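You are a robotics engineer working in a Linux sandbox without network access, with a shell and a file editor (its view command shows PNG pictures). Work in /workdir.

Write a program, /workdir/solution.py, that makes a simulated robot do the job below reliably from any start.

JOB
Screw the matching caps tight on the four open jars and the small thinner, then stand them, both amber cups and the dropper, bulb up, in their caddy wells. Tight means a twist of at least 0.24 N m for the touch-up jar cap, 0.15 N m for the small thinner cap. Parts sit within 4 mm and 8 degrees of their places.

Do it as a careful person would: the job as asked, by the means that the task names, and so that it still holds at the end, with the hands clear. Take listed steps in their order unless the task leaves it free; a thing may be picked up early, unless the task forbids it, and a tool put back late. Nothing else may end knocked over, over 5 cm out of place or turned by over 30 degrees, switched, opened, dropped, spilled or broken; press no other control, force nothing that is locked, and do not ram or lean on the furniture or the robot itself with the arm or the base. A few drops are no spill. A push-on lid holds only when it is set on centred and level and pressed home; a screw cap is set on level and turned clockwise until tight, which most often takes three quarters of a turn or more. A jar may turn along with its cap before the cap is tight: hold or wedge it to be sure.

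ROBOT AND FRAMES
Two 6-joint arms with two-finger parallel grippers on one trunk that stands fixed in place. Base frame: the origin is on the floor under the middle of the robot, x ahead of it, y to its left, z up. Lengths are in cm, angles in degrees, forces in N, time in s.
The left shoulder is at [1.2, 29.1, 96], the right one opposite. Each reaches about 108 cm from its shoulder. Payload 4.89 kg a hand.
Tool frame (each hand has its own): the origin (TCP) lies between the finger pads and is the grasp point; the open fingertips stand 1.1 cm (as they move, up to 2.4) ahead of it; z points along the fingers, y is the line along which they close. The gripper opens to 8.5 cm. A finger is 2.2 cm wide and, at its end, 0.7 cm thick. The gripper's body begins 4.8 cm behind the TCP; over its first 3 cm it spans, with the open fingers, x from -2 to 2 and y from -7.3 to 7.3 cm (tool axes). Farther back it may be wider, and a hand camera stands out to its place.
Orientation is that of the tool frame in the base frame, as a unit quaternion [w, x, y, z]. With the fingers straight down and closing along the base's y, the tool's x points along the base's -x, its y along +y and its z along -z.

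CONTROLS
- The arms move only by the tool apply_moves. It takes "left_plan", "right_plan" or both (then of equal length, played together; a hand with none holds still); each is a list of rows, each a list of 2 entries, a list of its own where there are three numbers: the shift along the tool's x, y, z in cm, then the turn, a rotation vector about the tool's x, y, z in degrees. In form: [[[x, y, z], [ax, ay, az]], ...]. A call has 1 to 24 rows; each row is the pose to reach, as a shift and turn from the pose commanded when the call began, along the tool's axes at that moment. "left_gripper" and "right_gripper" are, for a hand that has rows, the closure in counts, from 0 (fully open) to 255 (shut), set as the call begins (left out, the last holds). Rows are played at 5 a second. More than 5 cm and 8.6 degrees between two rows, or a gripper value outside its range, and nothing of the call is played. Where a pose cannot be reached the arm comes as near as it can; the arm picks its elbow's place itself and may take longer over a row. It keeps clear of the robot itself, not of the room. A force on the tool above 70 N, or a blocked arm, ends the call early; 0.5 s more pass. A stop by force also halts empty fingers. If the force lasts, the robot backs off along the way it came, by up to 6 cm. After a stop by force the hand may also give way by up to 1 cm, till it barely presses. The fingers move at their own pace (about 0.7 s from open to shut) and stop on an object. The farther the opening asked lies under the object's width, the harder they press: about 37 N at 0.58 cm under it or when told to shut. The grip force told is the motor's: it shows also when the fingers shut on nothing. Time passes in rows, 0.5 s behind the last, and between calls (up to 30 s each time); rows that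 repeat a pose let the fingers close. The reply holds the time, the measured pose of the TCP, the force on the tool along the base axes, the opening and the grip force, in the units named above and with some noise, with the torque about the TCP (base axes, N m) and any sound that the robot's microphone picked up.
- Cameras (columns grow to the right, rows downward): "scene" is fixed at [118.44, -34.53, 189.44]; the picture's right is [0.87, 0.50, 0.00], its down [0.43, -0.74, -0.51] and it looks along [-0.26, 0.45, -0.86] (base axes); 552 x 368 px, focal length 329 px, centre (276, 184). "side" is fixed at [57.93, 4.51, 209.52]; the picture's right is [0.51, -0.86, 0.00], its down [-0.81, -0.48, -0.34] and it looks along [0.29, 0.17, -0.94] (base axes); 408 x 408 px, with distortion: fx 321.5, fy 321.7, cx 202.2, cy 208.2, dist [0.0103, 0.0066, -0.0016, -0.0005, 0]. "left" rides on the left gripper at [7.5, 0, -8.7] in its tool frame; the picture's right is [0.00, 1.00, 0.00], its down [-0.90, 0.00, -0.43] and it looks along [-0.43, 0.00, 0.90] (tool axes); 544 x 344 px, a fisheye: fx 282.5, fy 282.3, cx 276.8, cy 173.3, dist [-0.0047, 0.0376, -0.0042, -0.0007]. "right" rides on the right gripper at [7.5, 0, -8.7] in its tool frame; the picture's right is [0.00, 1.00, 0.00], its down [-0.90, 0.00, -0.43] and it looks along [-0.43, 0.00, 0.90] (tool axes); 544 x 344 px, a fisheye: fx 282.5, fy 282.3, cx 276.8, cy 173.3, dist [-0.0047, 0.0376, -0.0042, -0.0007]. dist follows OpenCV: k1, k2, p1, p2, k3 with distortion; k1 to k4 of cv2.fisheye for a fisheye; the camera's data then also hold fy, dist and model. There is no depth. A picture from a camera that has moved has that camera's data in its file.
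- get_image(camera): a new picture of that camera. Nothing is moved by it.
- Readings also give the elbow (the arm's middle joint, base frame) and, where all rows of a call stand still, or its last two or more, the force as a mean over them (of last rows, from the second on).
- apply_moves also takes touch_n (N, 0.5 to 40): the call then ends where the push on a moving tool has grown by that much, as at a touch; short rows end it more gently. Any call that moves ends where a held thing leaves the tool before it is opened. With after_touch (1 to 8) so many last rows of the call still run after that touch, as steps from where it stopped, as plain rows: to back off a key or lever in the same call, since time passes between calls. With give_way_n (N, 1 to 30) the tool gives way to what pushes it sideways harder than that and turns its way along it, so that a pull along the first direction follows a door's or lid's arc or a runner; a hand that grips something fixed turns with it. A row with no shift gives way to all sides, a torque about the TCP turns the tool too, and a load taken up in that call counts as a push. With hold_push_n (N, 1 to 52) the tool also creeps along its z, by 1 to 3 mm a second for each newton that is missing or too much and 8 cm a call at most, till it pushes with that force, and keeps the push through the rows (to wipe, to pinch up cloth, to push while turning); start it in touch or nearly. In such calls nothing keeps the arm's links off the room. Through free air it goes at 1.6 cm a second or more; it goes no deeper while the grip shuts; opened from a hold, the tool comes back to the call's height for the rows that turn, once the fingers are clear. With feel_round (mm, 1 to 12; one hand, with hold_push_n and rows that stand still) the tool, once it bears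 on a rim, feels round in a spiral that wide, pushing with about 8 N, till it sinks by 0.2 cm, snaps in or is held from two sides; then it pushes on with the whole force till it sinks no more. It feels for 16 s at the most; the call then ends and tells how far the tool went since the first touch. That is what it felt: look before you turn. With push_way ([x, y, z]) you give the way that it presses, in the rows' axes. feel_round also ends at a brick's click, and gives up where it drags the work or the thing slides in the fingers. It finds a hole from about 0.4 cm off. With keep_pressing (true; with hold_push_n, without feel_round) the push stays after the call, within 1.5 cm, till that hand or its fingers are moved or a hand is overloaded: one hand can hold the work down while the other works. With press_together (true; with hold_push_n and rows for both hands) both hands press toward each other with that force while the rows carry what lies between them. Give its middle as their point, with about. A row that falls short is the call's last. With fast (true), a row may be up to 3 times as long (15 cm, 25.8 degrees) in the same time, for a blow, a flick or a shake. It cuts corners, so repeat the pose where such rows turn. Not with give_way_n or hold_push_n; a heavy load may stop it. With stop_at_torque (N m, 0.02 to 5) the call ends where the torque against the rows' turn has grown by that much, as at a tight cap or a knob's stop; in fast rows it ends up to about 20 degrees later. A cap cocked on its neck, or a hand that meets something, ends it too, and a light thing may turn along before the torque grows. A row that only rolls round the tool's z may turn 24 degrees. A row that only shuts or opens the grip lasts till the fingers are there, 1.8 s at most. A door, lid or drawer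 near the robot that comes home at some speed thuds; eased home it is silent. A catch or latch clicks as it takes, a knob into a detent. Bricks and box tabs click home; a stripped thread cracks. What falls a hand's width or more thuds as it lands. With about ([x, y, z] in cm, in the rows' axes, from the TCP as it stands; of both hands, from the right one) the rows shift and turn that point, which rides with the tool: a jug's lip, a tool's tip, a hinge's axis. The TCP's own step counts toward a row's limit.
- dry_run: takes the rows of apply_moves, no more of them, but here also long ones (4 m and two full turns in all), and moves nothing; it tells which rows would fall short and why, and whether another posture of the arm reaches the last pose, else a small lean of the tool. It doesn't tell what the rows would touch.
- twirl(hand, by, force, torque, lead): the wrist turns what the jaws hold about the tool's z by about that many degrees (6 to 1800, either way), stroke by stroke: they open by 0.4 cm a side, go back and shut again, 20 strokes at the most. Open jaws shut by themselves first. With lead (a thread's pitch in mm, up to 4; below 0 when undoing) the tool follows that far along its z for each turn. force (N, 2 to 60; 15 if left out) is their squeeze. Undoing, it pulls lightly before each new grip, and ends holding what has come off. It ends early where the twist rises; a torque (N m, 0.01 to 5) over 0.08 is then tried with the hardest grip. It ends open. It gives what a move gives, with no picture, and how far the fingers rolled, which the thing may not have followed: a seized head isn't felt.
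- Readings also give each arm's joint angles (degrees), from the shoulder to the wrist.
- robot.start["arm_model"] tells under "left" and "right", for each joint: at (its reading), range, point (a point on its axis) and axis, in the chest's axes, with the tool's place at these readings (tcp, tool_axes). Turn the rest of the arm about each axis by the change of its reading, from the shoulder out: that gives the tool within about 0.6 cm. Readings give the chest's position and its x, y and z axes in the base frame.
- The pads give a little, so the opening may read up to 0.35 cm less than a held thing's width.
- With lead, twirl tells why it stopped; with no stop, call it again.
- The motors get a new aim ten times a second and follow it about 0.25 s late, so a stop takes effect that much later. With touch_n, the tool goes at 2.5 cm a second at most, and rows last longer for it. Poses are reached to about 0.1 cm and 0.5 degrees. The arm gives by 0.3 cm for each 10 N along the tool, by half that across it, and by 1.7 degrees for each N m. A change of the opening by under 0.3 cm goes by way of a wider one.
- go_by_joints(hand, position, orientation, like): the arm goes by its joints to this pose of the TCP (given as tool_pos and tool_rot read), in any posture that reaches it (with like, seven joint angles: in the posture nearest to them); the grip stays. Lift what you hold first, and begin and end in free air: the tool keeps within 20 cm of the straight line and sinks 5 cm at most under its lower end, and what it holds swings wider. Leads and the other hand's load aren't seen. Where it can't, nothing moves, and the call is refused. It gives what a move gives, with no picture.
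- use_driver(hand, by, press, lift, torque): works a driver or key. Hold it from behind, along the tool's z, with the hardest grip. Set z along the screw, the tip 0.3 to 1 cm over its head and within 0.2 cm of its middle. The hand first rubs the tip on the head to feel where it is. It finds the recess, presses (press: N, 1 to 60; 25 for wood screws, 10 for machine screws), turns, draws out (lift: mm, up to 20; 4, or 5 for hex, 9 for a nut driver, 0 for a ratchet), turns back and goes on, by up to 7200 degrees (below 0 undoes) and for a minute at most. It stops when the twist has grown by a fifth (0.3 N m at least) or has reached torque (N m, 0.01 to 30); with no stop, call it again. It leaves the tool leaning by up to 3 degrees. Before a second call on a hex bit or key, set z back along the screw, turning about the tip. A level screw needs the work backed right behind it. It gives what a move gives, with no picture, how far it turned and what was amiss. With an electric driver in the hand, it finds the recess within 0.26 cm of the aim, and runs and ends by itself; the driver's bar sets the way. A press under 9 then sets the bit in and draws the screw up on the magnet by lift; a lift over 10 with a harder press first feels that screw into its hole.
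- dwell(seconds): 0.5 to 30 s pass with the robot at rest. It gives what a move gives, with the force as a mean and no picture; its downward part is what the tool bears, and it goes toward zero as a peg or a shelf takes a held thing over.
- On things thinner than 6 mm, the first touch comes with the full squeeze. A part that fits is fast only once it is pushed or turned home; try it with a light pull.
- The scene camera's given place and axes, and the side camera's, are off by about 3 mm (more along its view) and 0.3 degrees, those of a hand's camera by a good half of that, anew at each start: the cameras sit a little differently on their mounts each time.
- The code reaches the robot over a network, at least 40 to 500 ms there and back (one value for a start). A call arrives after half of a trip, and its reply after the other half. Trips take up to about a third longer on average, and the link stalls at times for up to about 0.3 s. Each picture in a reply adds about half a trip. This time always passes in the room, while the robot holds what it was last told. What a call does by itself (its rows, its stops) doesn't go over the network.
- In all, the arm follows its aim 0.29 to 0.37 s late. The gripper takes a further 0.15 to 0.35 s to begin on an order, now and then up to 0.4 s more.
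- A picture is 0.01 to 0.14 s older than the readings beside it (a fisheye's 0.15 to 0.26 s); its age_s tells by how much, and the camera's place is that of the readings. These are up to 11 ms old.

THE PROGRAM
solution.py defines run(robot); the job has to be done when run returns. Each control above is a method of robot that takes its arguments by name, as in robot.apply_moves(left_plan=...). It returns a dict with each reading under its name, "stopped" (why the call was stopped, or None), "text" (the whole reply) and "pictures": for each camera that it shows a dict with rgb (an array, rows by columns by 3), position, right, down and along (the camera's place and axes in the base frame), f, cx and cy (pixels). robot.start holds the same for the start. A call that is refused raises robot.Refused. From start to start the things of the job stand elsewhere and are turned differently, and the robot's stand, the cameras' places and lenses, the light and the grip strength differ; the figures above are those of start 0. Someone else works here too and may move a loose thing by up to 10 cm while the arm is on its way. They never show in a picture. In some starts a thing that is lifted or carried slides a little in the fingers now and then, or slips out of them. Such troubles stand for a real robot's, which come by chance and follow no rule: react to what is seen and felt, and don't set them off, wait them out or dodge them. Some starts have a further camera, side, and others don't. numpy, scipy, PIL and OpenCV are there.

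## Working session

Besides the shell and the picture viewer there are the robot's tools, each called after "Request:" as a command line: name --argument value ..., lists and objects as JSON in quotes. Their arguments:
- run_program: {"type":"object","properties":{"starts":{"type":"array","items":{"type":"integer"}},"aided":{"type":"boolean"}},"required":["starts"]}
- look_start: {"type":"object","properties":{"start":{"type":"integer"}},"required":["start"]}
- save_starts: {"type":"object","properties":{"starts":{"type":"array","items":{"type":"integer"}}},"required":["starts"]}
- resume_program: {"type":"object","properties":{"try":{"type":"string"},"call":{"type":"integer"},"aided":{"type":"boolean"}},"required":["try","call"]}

Start 0 reads:
clock: 0.0
left_tool_pos: [55.26, 9.31, 101.47]
left_tool_rot: [0.0, 0.0, 1.0, 0.0]
left_contact_force: [-0.5, -0.4, -0.5]
left_moment: [0.01, 0.0, -0.01]
left_gripper_width: 8.53
left_grasp_force: 0.0
left_joint angles: [20.5, 13.8, 0.0, 93.4, 107.2, 90.0, 20.4]
left_elbow: [15.34, 37.61, 137.18]
right_tool_pos: [60.02, -28.58, 102.31]
right_tool_rot: [0.0, 0.0, 1.0, 0.0]
right_contact_force: [-0.4, 0.2, 0.4]
right_moment: [-0.01, -0.02, 0.02]
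right_gripper_width: 8.52
right_grasp_force: 0.0
right_joint angles: [0.0, 8.9, 0.0, 98.1, 107.0, 90.0, 0.1]
right_elbow: [12.64, -41.54, 137.91]
chest position: [0.01, 0.0, 96.0]
chest axes: [[1.0, -0.0002, 0.0], [0.0002, 1.0, 0.0], [0.0, 0.0, 1.0]]
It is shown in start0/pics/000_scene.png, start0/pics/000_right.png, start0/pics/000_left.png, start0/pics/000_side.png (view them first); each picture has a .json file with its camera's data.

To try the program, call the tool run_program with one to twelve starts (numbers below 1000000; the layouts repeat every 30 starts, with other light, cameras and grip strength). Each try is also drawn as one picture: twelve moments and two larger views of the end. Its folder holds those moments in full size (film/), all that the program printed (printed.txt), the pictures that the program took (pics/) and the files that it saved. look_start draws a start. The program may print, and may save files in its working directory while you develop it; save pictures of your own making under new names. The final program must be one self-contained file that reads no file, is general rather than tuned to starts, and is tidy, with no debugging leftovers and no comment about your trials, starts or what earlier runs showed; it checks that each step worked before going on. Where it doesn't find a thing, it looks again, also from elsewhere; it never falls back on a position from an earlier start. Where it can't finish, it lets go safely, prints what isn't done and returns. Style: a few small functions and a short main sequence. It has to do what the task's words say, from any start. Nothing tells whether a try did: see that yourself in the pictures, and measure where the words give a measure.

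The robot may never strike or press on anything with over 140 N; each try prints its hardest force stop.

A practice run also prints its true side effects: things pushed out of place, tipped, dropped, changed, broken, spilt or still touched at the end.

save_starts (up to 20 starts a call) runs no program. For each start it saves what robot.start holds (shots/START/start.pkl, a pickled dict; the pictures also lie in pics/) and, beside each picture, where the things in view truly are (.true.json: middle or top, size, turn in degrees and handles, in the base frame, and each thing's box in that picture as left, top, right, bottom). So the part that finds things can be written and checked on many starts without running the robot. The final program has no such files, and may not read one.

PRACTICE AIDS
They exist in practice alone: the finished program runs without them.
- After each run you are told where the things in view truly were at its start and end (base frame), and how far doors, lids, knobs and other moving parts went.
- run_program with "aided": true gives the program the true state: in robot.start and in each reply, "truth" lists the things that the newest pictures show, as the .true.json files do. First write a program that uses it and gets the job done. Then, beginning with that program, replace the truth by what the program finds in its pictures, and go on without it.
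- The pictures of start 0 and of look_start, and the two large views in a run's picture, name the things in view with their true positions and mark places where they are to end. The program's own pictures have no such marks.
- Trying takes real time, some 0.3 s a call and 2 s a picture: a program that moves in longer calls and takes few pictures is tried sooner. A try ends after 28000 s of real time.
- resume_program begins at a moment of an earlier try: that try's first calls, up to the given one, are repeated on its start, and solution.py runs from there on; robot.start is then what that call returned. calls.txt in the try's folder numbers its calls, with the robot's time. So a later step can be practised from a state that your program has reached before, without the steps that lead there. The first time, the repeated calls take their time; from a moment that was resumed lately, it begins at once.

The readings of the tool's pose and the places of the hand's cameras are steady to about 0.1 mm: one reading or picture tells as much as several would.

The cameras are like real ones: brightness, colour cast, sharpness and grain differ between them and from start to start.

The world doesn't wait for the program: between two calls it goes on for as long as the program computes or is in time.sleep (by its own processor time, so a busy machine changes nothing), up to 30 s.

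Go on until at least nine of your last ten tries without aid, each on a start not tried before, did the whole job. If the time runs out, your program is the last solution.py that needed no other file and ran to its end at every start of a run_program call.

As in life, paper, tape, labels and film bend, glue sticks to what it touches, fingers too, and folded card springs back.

```bash
cd /workdir; ls -laR . | head -50; cat start0/pics/*.json; nproc; free -g; python3 -c "import cv2, numpy, scipy; print(cv2.__version__, numpy.__version__, scipy.__version__)"; pip list 2>/dev/null
```

```text
.:
total 16
drwxr-xr-x  4 agent agent 4096 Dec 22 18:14 .
drwxr-xr-x 22 root  root  4096 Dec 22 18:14 ..
drwxr-xr-x  2 agent agent 4096 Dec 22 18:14 pics
drwxr-xr-x  3 agent agent 4096 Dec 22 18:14 start0

./pics:
total 8
drwxr-xr-x 2 agent agent 4096 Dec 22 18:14 .
drwxr-xr-x 4 agent agent 4096 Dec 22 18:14 ..

./start0:
total 12
drwxr-xr-x 3 agent agent 4096 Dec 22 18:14 .
drwxr-xr-x 4 agent agent 4096 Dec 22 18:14 ..
drwxr-xr-x 2 agent agent 4096 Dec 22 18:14 pics

./start0/pics:
total 1292
drwxr-xr-x 2 agent agent   4096 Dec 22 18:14 .
drwxr-xr-x 3 agent agent   4096 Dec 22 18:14 ..
-rw-r--r-- 1 agent agent    270 Jan  1  1970 000_left.json
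-rw-r--r-- 1 agent agent 304433 Jan  1  1970 000_left.png
-rw-r--r-- 1 agent agent    272 Jan  1  1970 000_right.json
-rw-r--r-- 1 agent agent 291534 Jan  1  1970 000_right.png
-rw-r--r-- 1 agent agent    197 Jan  1  1970 000_scene.json
-rw-r--r-- 1 agent agent 401082 Jan  1  1970 000_scene.png
-rw-r--r-- 1 agent agent    273 Jan  1  1970 000_side.json
-rw-r--r-- 1 agent agent 293250 Jan  1  1970 000_side.png
{"position": [47.76, 9.26, 110.24], "right": [0.0004, 1.0, 0.0006], "down": [0.9026, -0.0006, 0.4304], "along": [0.4304, 0.0004, -0.9026], "f": 282.5, "cx": 276.8, "cy": 173.3, "fy": 282.3, "dist": [-0.0047, 0.0376, -0.0042, -0.0007], "model": "fisheye", "age_s": 0.241}{"position": [52.53, -28.52, 111.11], "right": [0.0003, 1.0, 0.0008], "down": [0.9025, -0.0007, 0.4309], "along": [0.4309, 0.0007, -0.9025], "f": 282.5, "cx": 276.8, "cy": 173.3, "fy": 282.3, "dist": [-0.0047, 0.0376, -0.0042, -0.0007], "model": "fisheye", "age_s": 0.242}{"position": [118.44, -34.53, 189.44], "right": [0.8668, 0.4986, 0.0], "down": [0.4275, -0.7432, -0.5146], "along": [-0.2566, 0.4461, -0.8574], "f": 329.4, "cx": 276.0, "cy": 184.0, "age_s": 0.066}{"position": [57.93, 4.51, 209.52], "right": [0.5142, -0.8577, 0.0], "down": [-0.8077, -0.4842, -0.3366], "along": [0.2887, 0.173, -0.9417], "f": 321.5, "cx": 202.2, "cy": 208.2, "fy": 321.7, "dist": [0.0103, 0.0066, -0.0016, -0.0005, 0], "model": "radial", "age_s": 0.083}2
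               total        used        free      shared  buff/cache   available
Mem:               3           0           3           0           0           3
Swap:              0           0           0
4.12.0 2.3.5 1.16.1
```

View /workdir/start0/pics/000_scene.png

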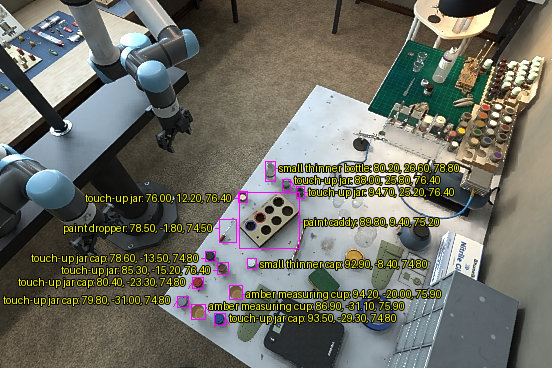

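View /workdir/start0/pics/000_right.png

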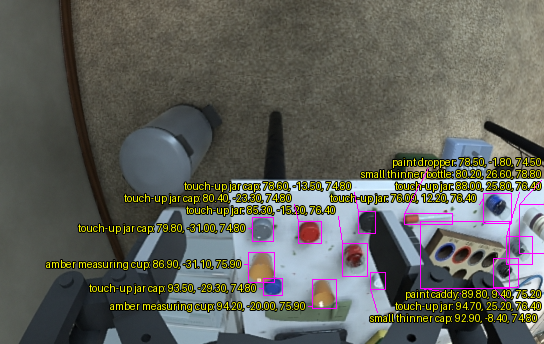

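View /workdir/start0/pics/000_left.png

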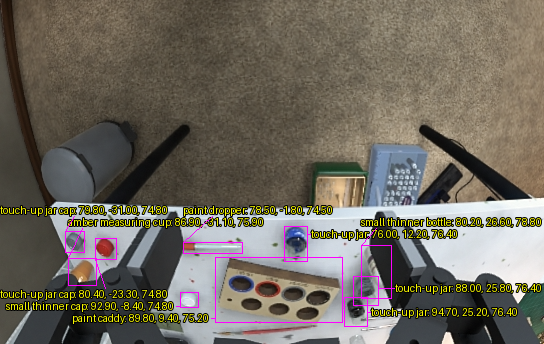

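View /workdir/start0/pics/000_side.png

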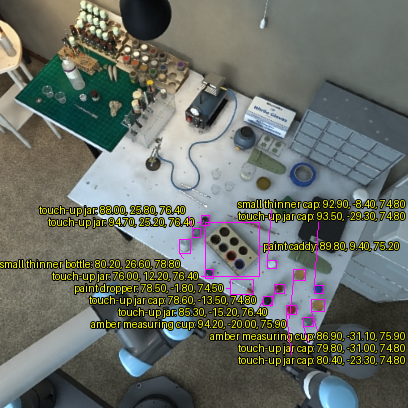

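Request:
save_starts --starts '[0,1,2,3,4,5,6,7,8,9,10,11,12,13,14,15,16,17,18,19]'

```text
shots/0: start.pkl, pics/000_scene.true.json, pics/000_right.true.json, pics/000_left.true.json, pics/000_side.true.json
shots/1: start.pkl, pics/000_scene.true.json, pics/000_right.true.json, pics/000_left.true.json, pics/000_side.true.json
shots/2: start.pkl, pics/000_scene.true.json, pics/000_right.true.json, pics/000_left.true.json, pics/000_side.true.json
shots/3: start.pkl, pics/000_scene.true.json, pics/000_right.true.json, pics/000_left.true.json, pics/000_side.true.json
shots/4: start.pkl, pics/000_scene.true.json, pics/000_right.true.json, pics/000_left.true.json, pics/000_side.true.json
shots/5: start.pkl, pics/000_scene.true.json, pics/000_right.true.json, pics/000_left.true.json, pics/000_side.true.json
shots/6: start.pkl, pics/000_scene.true.json, pics/000_right.true.json, pics/000_left.true.json, pics/000_side.true.json
shots/7: start.pkl, pics/000_scene.true.json, pics/000_right.true.json, pics/000_left.true.json, pics/000_side.true.json
shots/8: start.pkl, pics/000_scene.true.json, pics/000_right.true.json, pics/000_left.true.json, pics/000_side.true.json
shots/9: start.pkl, pics/000_scene.true.json, pics/000_right.true.json, pics/000_left.true.json, pics/000_side.true.json
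shots/10: start.pkl, pics/000_scene.true.json, pics/000_right.true.json, pics/000_left.true.json, pics/000_side.true.json
shots/11: start.pkl, pics/000_scene.true.json, pics/000_right.true.json, pics/000_left.true.json, pics/000_side.true.json
shots/12: start.pkl, pics/000_scene.true.json, pics/000_right.true.json, pics/000_left.true.json, pics/000_side.true.json
shots/13: start.pkl, pics/000_scene.true.json, pics/000_right.true.json, pics/000_left.true.json, pics/000_side.true.json
shots/14: start.pkl, pics/000_scene.true.json, pics/000_right.true.json, pics/000_left.true.json, pics/000_side.true.json
shots/15: start.pkl, pics/000_scene.true.json, pics/000_right.true.json, pics/000_left.true.json, pics/000_side.true.json
shots/16: start.pkl, pics/000_scene.true.json, pics/000_right.true.json, pics/000_left.true.json, pics/000_side.true.json
shots/17: start.pkl, pics/000_scene.true.json, pics/000_right.true.json, pics/000_left.true.json, pics/000_side.true.json
shots/18: start.pkl, pics/000_scene.true.json, pics/000_right.true.json, pics/000_left.true.json, pics/000_side.true.json
shots/19: start.pkl, pics/000_scene.true.json, pics/000_right.true.json, pics/000_left.true.json, pics/000_side.true.json
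```

```bash
cd /workdir; ls -R shots/0 pics | head -60; cat shots/0/pics/*scene*.true.json
```

```text
pics:

shots/0:
pics
start.pkl

shots/0/pics:
000_left.json
000_left.png
000_left.true.json
000_right.json
000_right.png
000_right.true.json
000_scene.json
000_scene.png
000_scene.true.json
000_side.json
000_side.png
000_side.true.json
{"time_s": 0.0, "things": [{"name": "paint caddy", "centre": [89.8, 9.4, 75.2], "size": [20.4, 11.6, 2.4], "yaw": -106.0, "tilt": 0, "foot_top_z": [74.0, 76.4], "box": [239, 192, 299, 248]}, {"name": "touch-up jar", "centre": [94.7, 25.2, 76.4], "size": [3.4, 3.4, 4.9], "yaw": -163.0, "tilt": 0, "foot_top_z": [74.0, 78.9], "box": [296, 186, 304, 198]}, {"name": "touch-up jar", "centre": [88.0, 25.8, 76.4], "size": [3.4, 3.4, 4.9], "yaw": 25.0, "tilt": 0, "foot_top_z": [74.0, 78.9], "box": [282, 179, 290, 190]}, {"name": "touch-up jar", "centre": [85.3, -15.2, 76.4], "size": [3.4, 3.4, 4.9], "yaw": -3.0, "tilt": 0, "foot_top_z": [74.0, 78.9], "box": [217, 262, 228, 274]}, {"name": "touch-up jar", "centre": [76.0, 12.2, 76.4], "size": [3.4, 3.4, 4.9], "yaw": -122.0, "tilt": 0, "foot_top_z": [74.0, 78.9], "box": [238, 191, 247, 202]}, {"name": "small thinner bottle", "centre": [80.2, 26.6, 78.8], "size": [4.2, 4.2, 9.6], "yaw": -35.0, "tilt": 0, "foot_top_z": [74.0, 83.6], "box": [265, 161, 275, 181]}, {"name": "amber measuring cup", "centre": [86.9, -31.1, 75.9], "size": [4.4, 4.3, 3.8], "yaw": 4.0, "tilt": 0, "foot_top_z": [74.0, 77.8], "box": [191, 304, 205, 319]}, {"name": "amber measuring cup", "centre": [94.2, -20.0, 75.9], "size": [4.4, 4.3, 3.8], "yaw": 39.0, "tilt": 0, "foot_top_z": [74.0, 77.8], "box": [229, 285, 242, 299]}, {"name": "paint dropper", "centre": [78.5, -1.8, 74.5], "size": [1.4, 1.4, 10.6], "yaw": -5.0, "tilt": 88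, "foot_top_z": [73.4, 75.7], "box": [219, 219, 236, 242]}, {"name": "touch-up jar cap", "centre": [78.6, -13.5, 74.8], "size": [3.4, 3.4, 1.7], "yaw": -173.0, "tilt": 0, "foot_top_z": [74.0, 75.7], "box": [205, 251, 215, 261]}, {"name": "touch-up jar cap", "centre": [79.8, -31.0, 74.8], "size": [3.4, 3.4, 1.7], "yaw": -87.0, "tilt": 0, "foot_top_z": [74.0, 75.7], "box": [177, 296, 188, 307]}, {"name": "touch-up jar cap", "centre": [80.4, -23.3, 74.8], "size": [3.4, 3.4, 1.7], "yaw": -118.0, "tilt": 0, "foot_top_z": [74.0, 75.7], "box": [192, 277, 203, 288]}, {"name": "touch-up jar cap", "centre": [93.5, -29.3, 74.8], "size": [3.4, 3.4, 1.7], "yaw": 145.0, "tilt": 0, "foot_top_z": [74.0, 75.7], "box": [214, 313, 225, 325]}, {"name": "small thinner cap", "centre": [92.9, -8.4, 74.8], "size": [3.0, 3.0, 1.6], "yaw": -13.0, "tilt": 0, "foot_top_z": [74.0, 75.6], "box": [247, 258, 256, 268]}]}
```

Request:
save_starts --starts '[20,21,22,23,24,25,26,27,28,29,30,31,32,33,34,35,36,37,38,39]'

```text
shots/20: start.pkl, pics/000_scene.true.json, pics/000_right.true.json, pics/000_left.true.json, pics/000_side.true.json
shots/21: start.pkl, pics/000_scene.true.json, pics/000_right.true.json, pics/000_left.true.json, pics/000_side.true.json
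shots/22: start.pkl, pics/000_scene.true.json, pics/000_right.true.json, pics/000_left.true.json, pics/000_side.true.json
shots/23: start.pkl, pics/000_scene.true.json, pics/000_right.true.json, pics/000_left.true.json, pics/000_side.true.json
shots/24: start.pkl, pics/000_scene.true.json, pics/000_right.true.json, pics/000_left.true.json, pics/000_side.true.json
shots/25: start.pkl, pics/000_scene.true.json, pics/000_right.true.json, pics/000_left.true.json, pics/000_side.true.json
shots/26: start.pkl, pics/000_scene.true.json, pics/000_right.true.json, pics/000_left.true.json, pics/000_side.true.json
shots/27: start.pkl, pics/000_scene.true.json, pics/000_right.true.json, pics/000_left.true.json, pics/000_side.true.json
shots/28: start.pkl, pics/000_scene.true.json, pics/000_right.true.json, pics/000_left.true.json, pics/000_side.true.json
shots/29: start.pkl, pics/000_scene.true.json, pics/000_right.true.json, pics/000_left.true.json, pics/000_side.true.json
shots/30: start.pkl, pics/000_scene.true.json, pics/000_right.true.json, pics/000_left.true.json, pics/000_side.true.json
shots/31: start.pkl, pics/000_scene.true.json, pics/000_right.true.json, pics/000_left.true.json, pics/000_side.true.json
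shots/32: start.pkl, pics/000_scene.true.json, pics/000_right.true.json, pics/000_left.true.json, pics/000_side.true.json
shots/33: start.pkl, pics/000_scene.true.json, pics/000_right.true.json, pics/000_left.true.json, pics/000_side.true.json
shots/34: start.pkl, pics/000_scene.true.json, pics/000_right.true.json, pics/000_left.true.json, pics/000_side.true.json
shots/35: start.pkl, pics/000_scene.true.json, pics/000_right.true.json, pics/000_left.true.json, pics/000_side.true.json
shots/36: start.pkl, pics/000_scene.true.json, pics/000_right.true.json, pics/000_left.true.json, pics/000_side.true.json
shots/37: start.pkl, pics/000_scene.true.json, pics/000_right.true.json, pics/000_left.true.json, pics/000_side.true.json
shots/38: start.pkl, pics/000_scene.true.json, pics/000_right.true.json, pics/000_left.true.json, pics/000_side.true.json
shots/39: start.pkl, pics/000_scene.true.json, pics/000_right.true.json, pics/000_left.true.json, pics/000_side.true.json
```

```bash
cd /workdir; python3 -c "
import pickle
d=pickle.load(open('shots/0/start.pkl','rb'))
for k,v in d.items():
    if k=='pictures':
        for c,p in v.items():
            print(c,{a:(b if a!='rgb' else b.shape) for a,b in p.items()})
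    else: print(k,repr(v))
"
python3 - <<'E'
import cv2, numpy as np
im=[cv2.imread(f'/workdir/shots/0/pics/000_{c}.png') for c in ['left','right']]
a=np.vstack([cv2.resize(i[150:],None,fx=3,fy=3,interpolation=cv2.INTER_CUBIC) for i in im])
cv2.imwrite('/workdir/pics/v1.png',a)
s=cv2.imread('/workdir/shots/0/pics/000_scene.png')
cv2.imwrite('/workdir/pics/v2.png',cv2.resize(s[140:340,150:350],None,fx=5,fy=5,interpolation=cv2.INTER_CUBIC))
E
```

```text
stopped None
text 'clock: 0.0\nleft_tool_pos: [55.26, 9.31, 101.47]\nleft_tool_rot: [0.0, 0.0, 1.0, 0.0]\nleft_contact_force: [-0.5, -0.4, -0.5]\nleft_moment: [0.01, 0.0, -0.01]\nleft_gripper_width: 8.53\nleft_grasp_force: 0.0\nleft_joint angles: [20.5, 13.8, 0.0, 93.4, 107.2, 90.0, 20.4]\nleft_elbow: [15.34, 37.61, 137.18]\nright_tool_pos: [60.02, -28.58, 102.31]\nright_tool_rot: [0.0, 0.0, 1.0, 0.0]\nright_contact_force: [-0.4, 0.2, 0.4]\nright_moment: [-0.01, -0.02, 0.02]\nright_gripper_width: 8.52\nright_grasp_force: 0.0\nright_joint angles: [0.0, 8.9, 0.0, 98.1, 107.0, 90.0, 0.1]\nright_elbow: [12.64, -41.54, 137.91]\nchest position: [0.01, 0.0, 96.0]\nchest axes: [[1.0, -0.0002, 0.0], [0.0002, 1.0, 0.0], [0.0, 0.0, 1.0]]'
clock 0.0
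left_tool_pos [55.26, 9.31, 101.47]
left_tool_rot [0.0, 0.0, 1.0, 0.0]
left_contact_force [-0.5, -0.4, -0.5]
left_moment [0.01, 0.0, -0.01]
left_gripper_width 8.53
left_grasp_force 0.0
left_joint angles [20.5, 13.8, 0.0, 93.4, 107.2, 90.0, 20.4]
left_elbow [15.34, 37.61, 137.18]
right_tool_pos [60.02, -28.58, 102.31]
right_tool_rot [0.0, 0.0, 1.0, 0.0]
right_contact_force [-0.4, 0.2, 0.4]
right_moment [-0.01, -0.02, 0.02]
right_gripper_width 8.52
right_grasp_force 0.0
right_joint angles [0.0, 8.9, 0.0, 98.1, 107.0, 90.0, 0.1]
right_elbow [12.64, -41.54, 137.91]
chest position [0.01, 0.0, 96.0]
chest axes [[1.0, -0.0002, 0.0], [0.0002, 1.0, 0.0], [0.0, 0.0, 1.0]]
scene {'position': array([118.44, -34.53, 189.44]), 'right': array([0.8668, 0.4986, 0.    ]), 'down': array([ 0.4275, -0.7432, -0.5146]), 'along': array([-0.2566,  0.4461, -0.8574]), 'f': 329.4, 'cx': 276.0, 'cy': 184.0, 'age_s': 0.066, 'rgb': (368, 552, 3)}
right {'position': array([ 52.53, -28.52, 111.11]), 'right': array([3.e-04, 1.e+00, 8.e-04]), 'down': array([ 9.025e-01, -7.000e-04,  4.309e-01]), 'along': array([ 4.309e-01,  7.000e-04, -9.025e-01]), 'f': 282.5, 'cx': 276.8, 'cy': 173.3, 'fy': 282.3, 'dist': array([-0.0047,  0.0376, -0.0042, -0.0007]), 'model': 'fisheye', 'age_s': 0.242, 'rgb': (344, 544, 3)}
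left {'position': array([ 47.76,   9.26, 110.24]), 'right': array([4.e-04, 1.e+00, 6.e-04]), 'down': array([ 9.026e-01, -6.000e-04,  4.304e-01]), 'along': array([ 4.304e-01,  4.000e-04, -9.026e-01]), 'f': 282.5, 'cx': 276.8, 'cy': 173.3, 'fy': 282.3, 'dist': array([-0.0047,  0.0376, -0.0042, -0.0007]), 'model': 'fisheye', 'age_s': 0.241, 'rgb': (344, 544, 3)}
side {'position': array([ 57.93,   4.51, 209.52]), 'right': array([ 0.5142, -0.8577,  0.    ]), 'down': array([-0.8077, -0.4842, -0.3366]), 'along': array([ 0.2887,  0.173 , -0.9417]), 'f': 321.5, 'cx': 202.2, 'cy': 208.2, 'fy': 321.7, 'dist': array([ 0.0103,  0.0066, -0.0016, -0.0005,  0.    ]), 'model': 'radial', 'age_s': 0.083, 'rgb': (408, 408, 3)}
arm_model {'left': {'at': [20.45, 13.79, 0.0, 93.43, 107.22, 89.99, 20.44], 'range': [[-170.0, 170.0], [-95.0, 112.0], [0.0, 0.0], [2.0, 164.0], [-66.0, 273.0], [-170.0, 170.0], [-175.0, 175.0]], 'point': [[6.0, 42.0, 0.0], [1.18, 29.07, 0.0], [1.18, 29.07, 0.0], [15.25, 37.8, 41.28], [50.33, 24.72, 29.67], [45.89, 12.82, 29.67], [55.26, 9.33, 19.67]], 'axis': [[0.0, 0.0, -1.0], [0.3494, 0.937, 0.0], [0.0, 0.0, 0.0], [0.3494, 0.937, 0.0], [-0.3494, -0.937, 0.0], [0.937, -0.3494, 0.0], [0.0001, 0.0002, 1.0]], 'slides': [False, False, False, False, False, False, False], 'tcp': [55.26, 9.32, 5.47], 'tool_axes': [[-1.0, 0.0002, 0.0001], [0.0002, 1.0, -0.0002], [-0.0001, -0.0002, -1.0]]}, 'right': {'at': [0.04, 8.86, 0.0, 98.14, 107.0, 90.0, 0.05], 'range': [[-170.0, 170.0], [-95.0, 112.0], [0.0, 0.0], [2.0, 164.0], [-66.0, 273.0], [-170.0, 170.0], [-175.0, 175.0]], 'point': [[6.0, -42.0, 0.0], [5.99, -28.2, 0.0], [5.99, -28.2, 0.0], [12.54, -41.3, 41.99], [50.03, -41.27, 30.53], [50.02, -28.57, 30.53], [60.02, -28.56, 20.53]], 'axis': [[0.0, 0.0, 1.0], [-0.0007, 1.0, 0.0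], [0.0, 0.0, 0.0], [-0.0007, 1.0, 0.0], [0.0007, -1.0, 0.0], [-1.0, -0.0007, -0.0001], [0.0001, -0.0001, -1.0]], 'slides': [False, False, False, False, False, False, False], 'tcp': [60.02, -28.56, 6.33], 'tool_axes': [[-1.0, 0.0002, -0.0001], [0.0002, 1.0, -0.0001], [0.0001, -0.0001, -1.0]]}}
```

View /workdir/pics/v1.png

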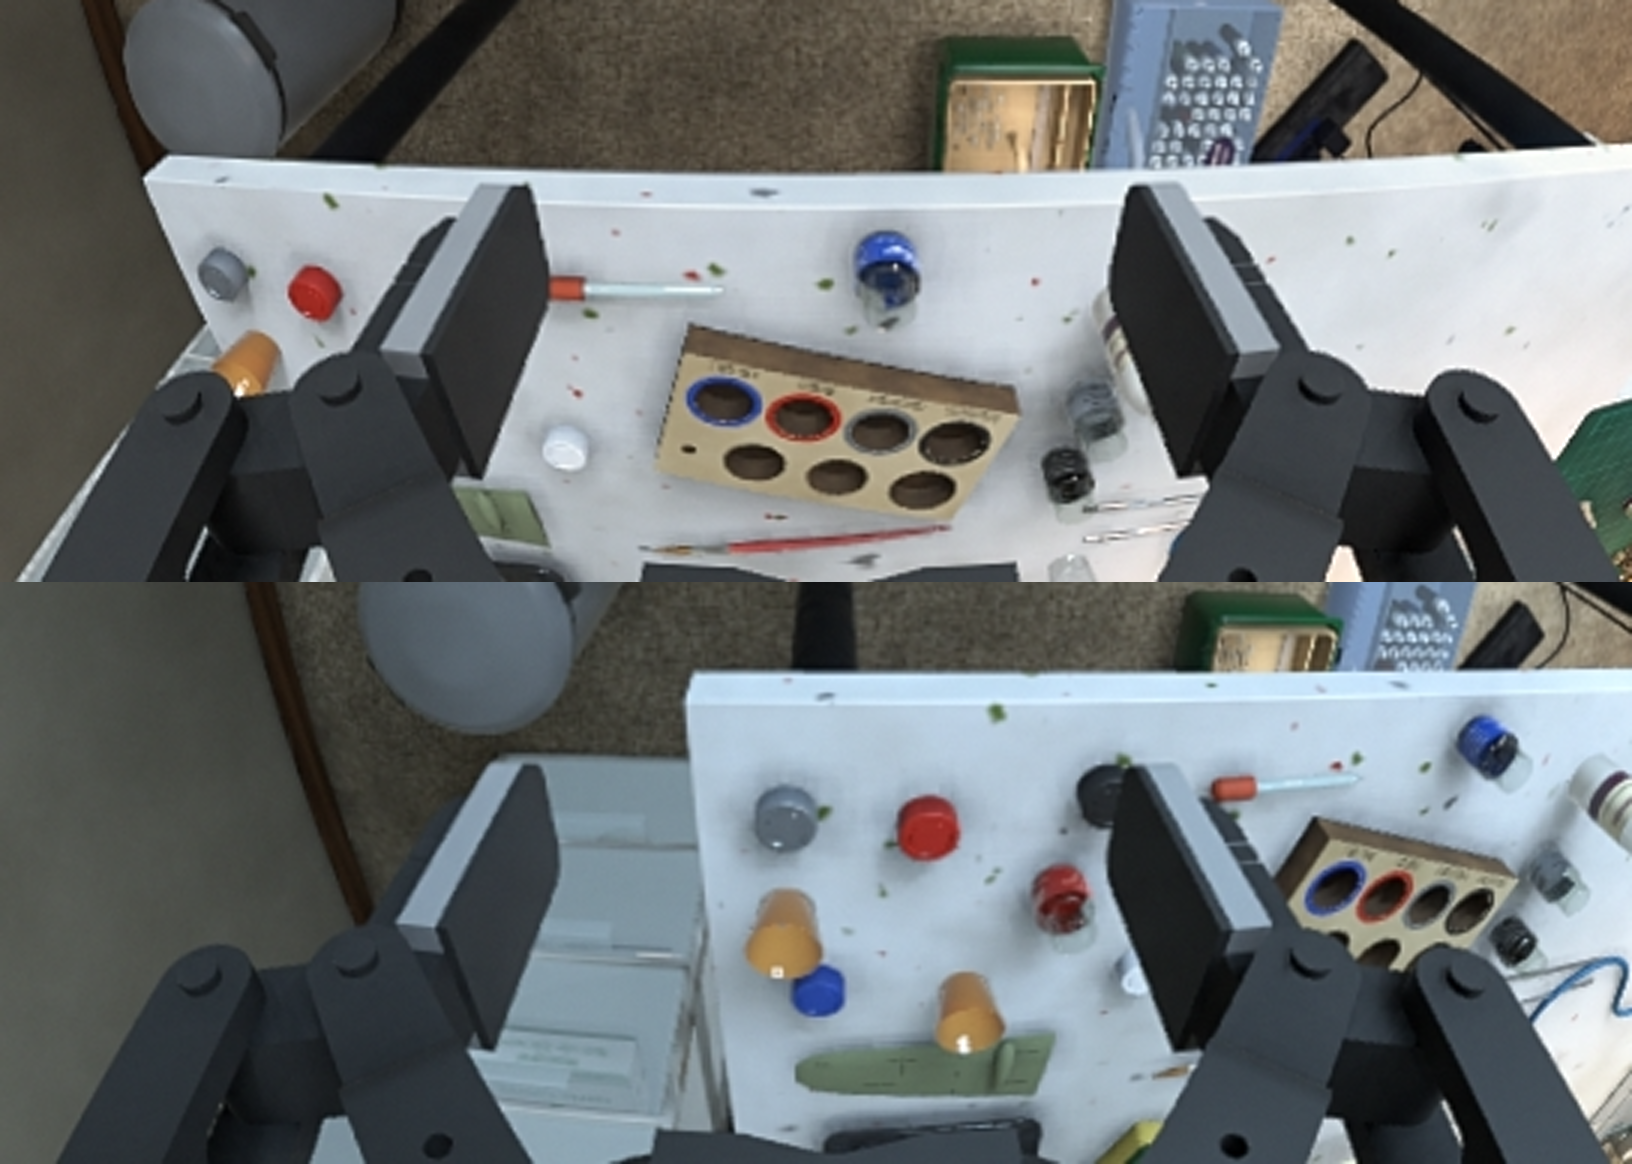

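View /workdir/pics/v2.png

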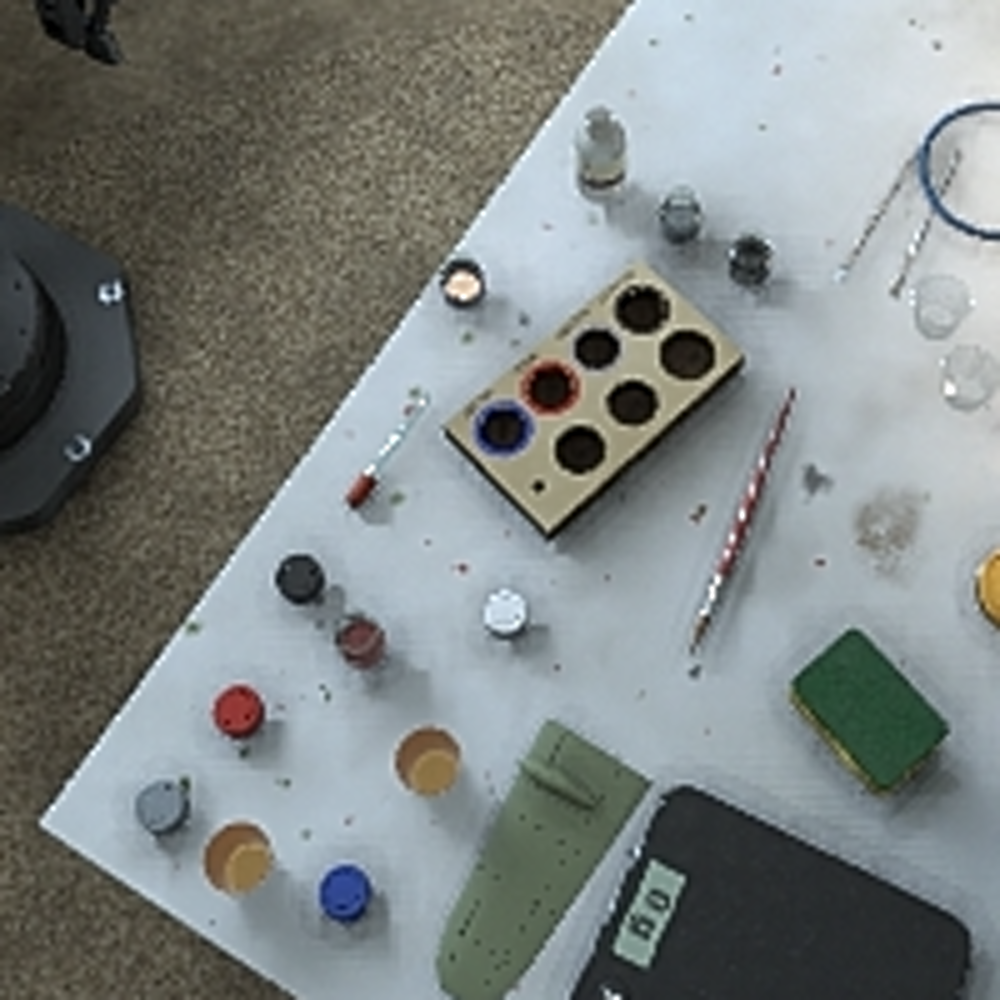

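```bash
cd /workdir; python3 - <<'E'
import json,glob,pickle,numpy as np
for s in range(40):
    th={}
    for f in glob.glob(f'shots/{s}/pics/*.true.json'):
        for t in json.load(open(f))['things']:
            th[(t['name'],tuple(t['centre']))]=t
    d=pickle.load(open(f'shots/{s}/start.pkl','rb'))
    print('==',s,list(d['pictures']),d['left_tool_pos'],d['right_tool_pos'],d['chest position'], d['pictures']['scene']['position'])
    if s<12 or s>=30 and s<32:
      for k,t in sorted(th.items()):
        print('   ',t['name'],t['centre'],t['size'],t['yaw'],t['tilt'],t['foot_top_z'])
E
```

```text
== 0 ['scene', 'right', 'left', 'side'] [55.26, 9.31, 101.47] [60.02, -28.58, 102.31] [0.01, 0.0, 96.0] [118.44 -34.53 189.44]
    amber measuring cup [86.9, -31.1, 75.9] [4.4, 4.3, 3.8] 4.0 0 [74.0, 77.8]
    amber measuring cup [94.2, -20.0, 75.9] [4.4, 4.3, 3.8] 39.0 0 [74.0, 77.8]
    paint caddy [89.8, 9.4, 75.2] [20.4, 11.6, 2.4] -106.0 0 [74.0, 76.4]
    paint dropper [78.5, -1.8, 74.5] [1.4, 1.4, 10.6] -5.0 88 [73.4, 75.7]
    small thinner bottle [80.2, 26.6, 78.8] [4.2, 4.2, 9.6] -35.0 0 [74.0, 83.6]
    small thinner cap [92.9, -8.4, 74.8] [3.0, 3.0, 1.6] -13.0 0 [74.0, 75.6]
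    touch-up jar [76.0, 12.2, 76.4] [3.4, 3.4, 4.9] -122.0 0 [74.0, 78.9]
    touch-up jar [85.3, -15.2, 76.4] [3.4, 3.4, 4.9] -3.0 0 [74.0, 78.9]
    touch-up jar [88.0, 25.8, 76.4] [3.4, 3.4, 4.9] 25.0 0 [74.0, 78.9]
    touch-up jar [94.7, 25.2, 76.4] [3.4, 3.4, 4.9] -163.0 0 [74.0, 78.9]
    touch-up jar cap [78.6, -13.5, 74.8] [3.4, 3.4, 1.7] -173.0 0 [74.0, 75.7]
    touch-up jar cap [79.8, -31.0, 74.8] [3.4, 3.4, 1.7] -87.0 0 [74.0, 75.7]
    touch-up jar cap [80.4, -23.3, 74.8] [3.4, 3.4, 1.7] -118.0 0 [74.0, 75.7]
    touch-up jar cap [93.5, -29.3, 74.8] [3.4, 3.4, 1.7] 145.0 0 [74.0, 75.7]
== 1 ['scene', 'right', 'left', 'side'] [62.55, 28.94, 103.1] [62.78, -30.69, 99.21] [0.02, -0.01, 96.01] [123.58 105.23 194.3 ]
    amber measuring cup [62.6, -22.1, 75.9] [4.4, 4.3, 3.8] -135.0 0 [74.0, 77.8]
    amber measuring cup [67.6, -15.3, 75.9] [4.4, 4.3, 3.8] -96.0 0 [74.0, 77.8]Traceback (most recent call last):
  File "<stdin>", line 11, in <module>
KeyError: 'size'
```

```bash
cd /workdir; mkdir -p dev; cat > dev/common.py <<'E'
import json,glob,pickle,numpy as np,cv2
def load(s):
    return pickle.load(open(f'/workdir/shots/{s}/start.pkl','rb'))
def truth(s):
    th={}
    for f in glob.glob(f'/workdir/shots/{s}/pics/*.true.json'):
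        for t in json.load(open(f))['things']:
            th[(t['name'],tuple(t['centre']))]=t
    return [th[k] for k in sorted(th)]
def project(c,P):
    P=np.asarray(P,float)-np.asarray(c['position'])
    x=P@np.asarray(c['right']);y=P@np.asarray(c['down']);z=P@np.asarray(c['along'])
    fx=c['f'];fy=c.get('fy',fx)
    if c.get('model')=='fisheye':
        r=np.hypot(x,y)+1e-12;t=np.arctan2(r,z);k=c['dist'];t2=t*t
        td=t*(1+t2*(k[0]+t2*(k[1]+t2*(k[2]+t2*k[3]))))
        u=td*x/r;v=td*y/r
    else:
        u=x/z;v=y/z
        if 'dist' in c:
            k1,k2,p1,p2,k3=c['dist'];r2=u*u+v*v;g=1+r2*(k1+r2*(k2+r2*k3))
            u,v=u*g+2*p1*u*v+p2*(r2+2*u*u),v*g+p1*(r2+2*v*v)+2*p2*u*v
    return np.stack([fx*u+c['cx'],fy*v+c['cy']],-1)
def topview(c,z,x0,x1,y0,y1,ppc):
    xs=np.arange(x1,x0,-1/ppc);ys=np.arange(y1,y0,-1/ppc)
    X,Y=np.meshgrid(xs,ys,indexing='ij')
    uv=project(c,np.stack([X,Y,np.full_like(X,z)],-1)).astype(np.float32)
    return cv2.remap(c['rgb'],uv[...,0],uv[...,1],cv2.INTER_CUBIC)
E
python3 - <<'E'
import sys; sys.path.insert(0,'/workdir/dev')
from common import *
for g in range(3):
    ims=[]
    for s in range(g*10,g*10+10):
        d=load(s);z=[t for t in truth(s) if t['name']=='paint caddy'][0]['foot_top_z'][0]
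        im=topview(d['pictures']['scene'],z+1,62,108,-50,50,8)
        cv2.putText(im,str(s),(5,25),0,0.9,(255,255,0),2)
        ims.append(im)
    a=np.vstack([np.hstack(ims[i:i+2]) for i in range(0,10,2)])
    cv2.imwrite(f'/workdir/pics/top{g}.png',a[...,::-1])
E
```

```text
(no output)
```

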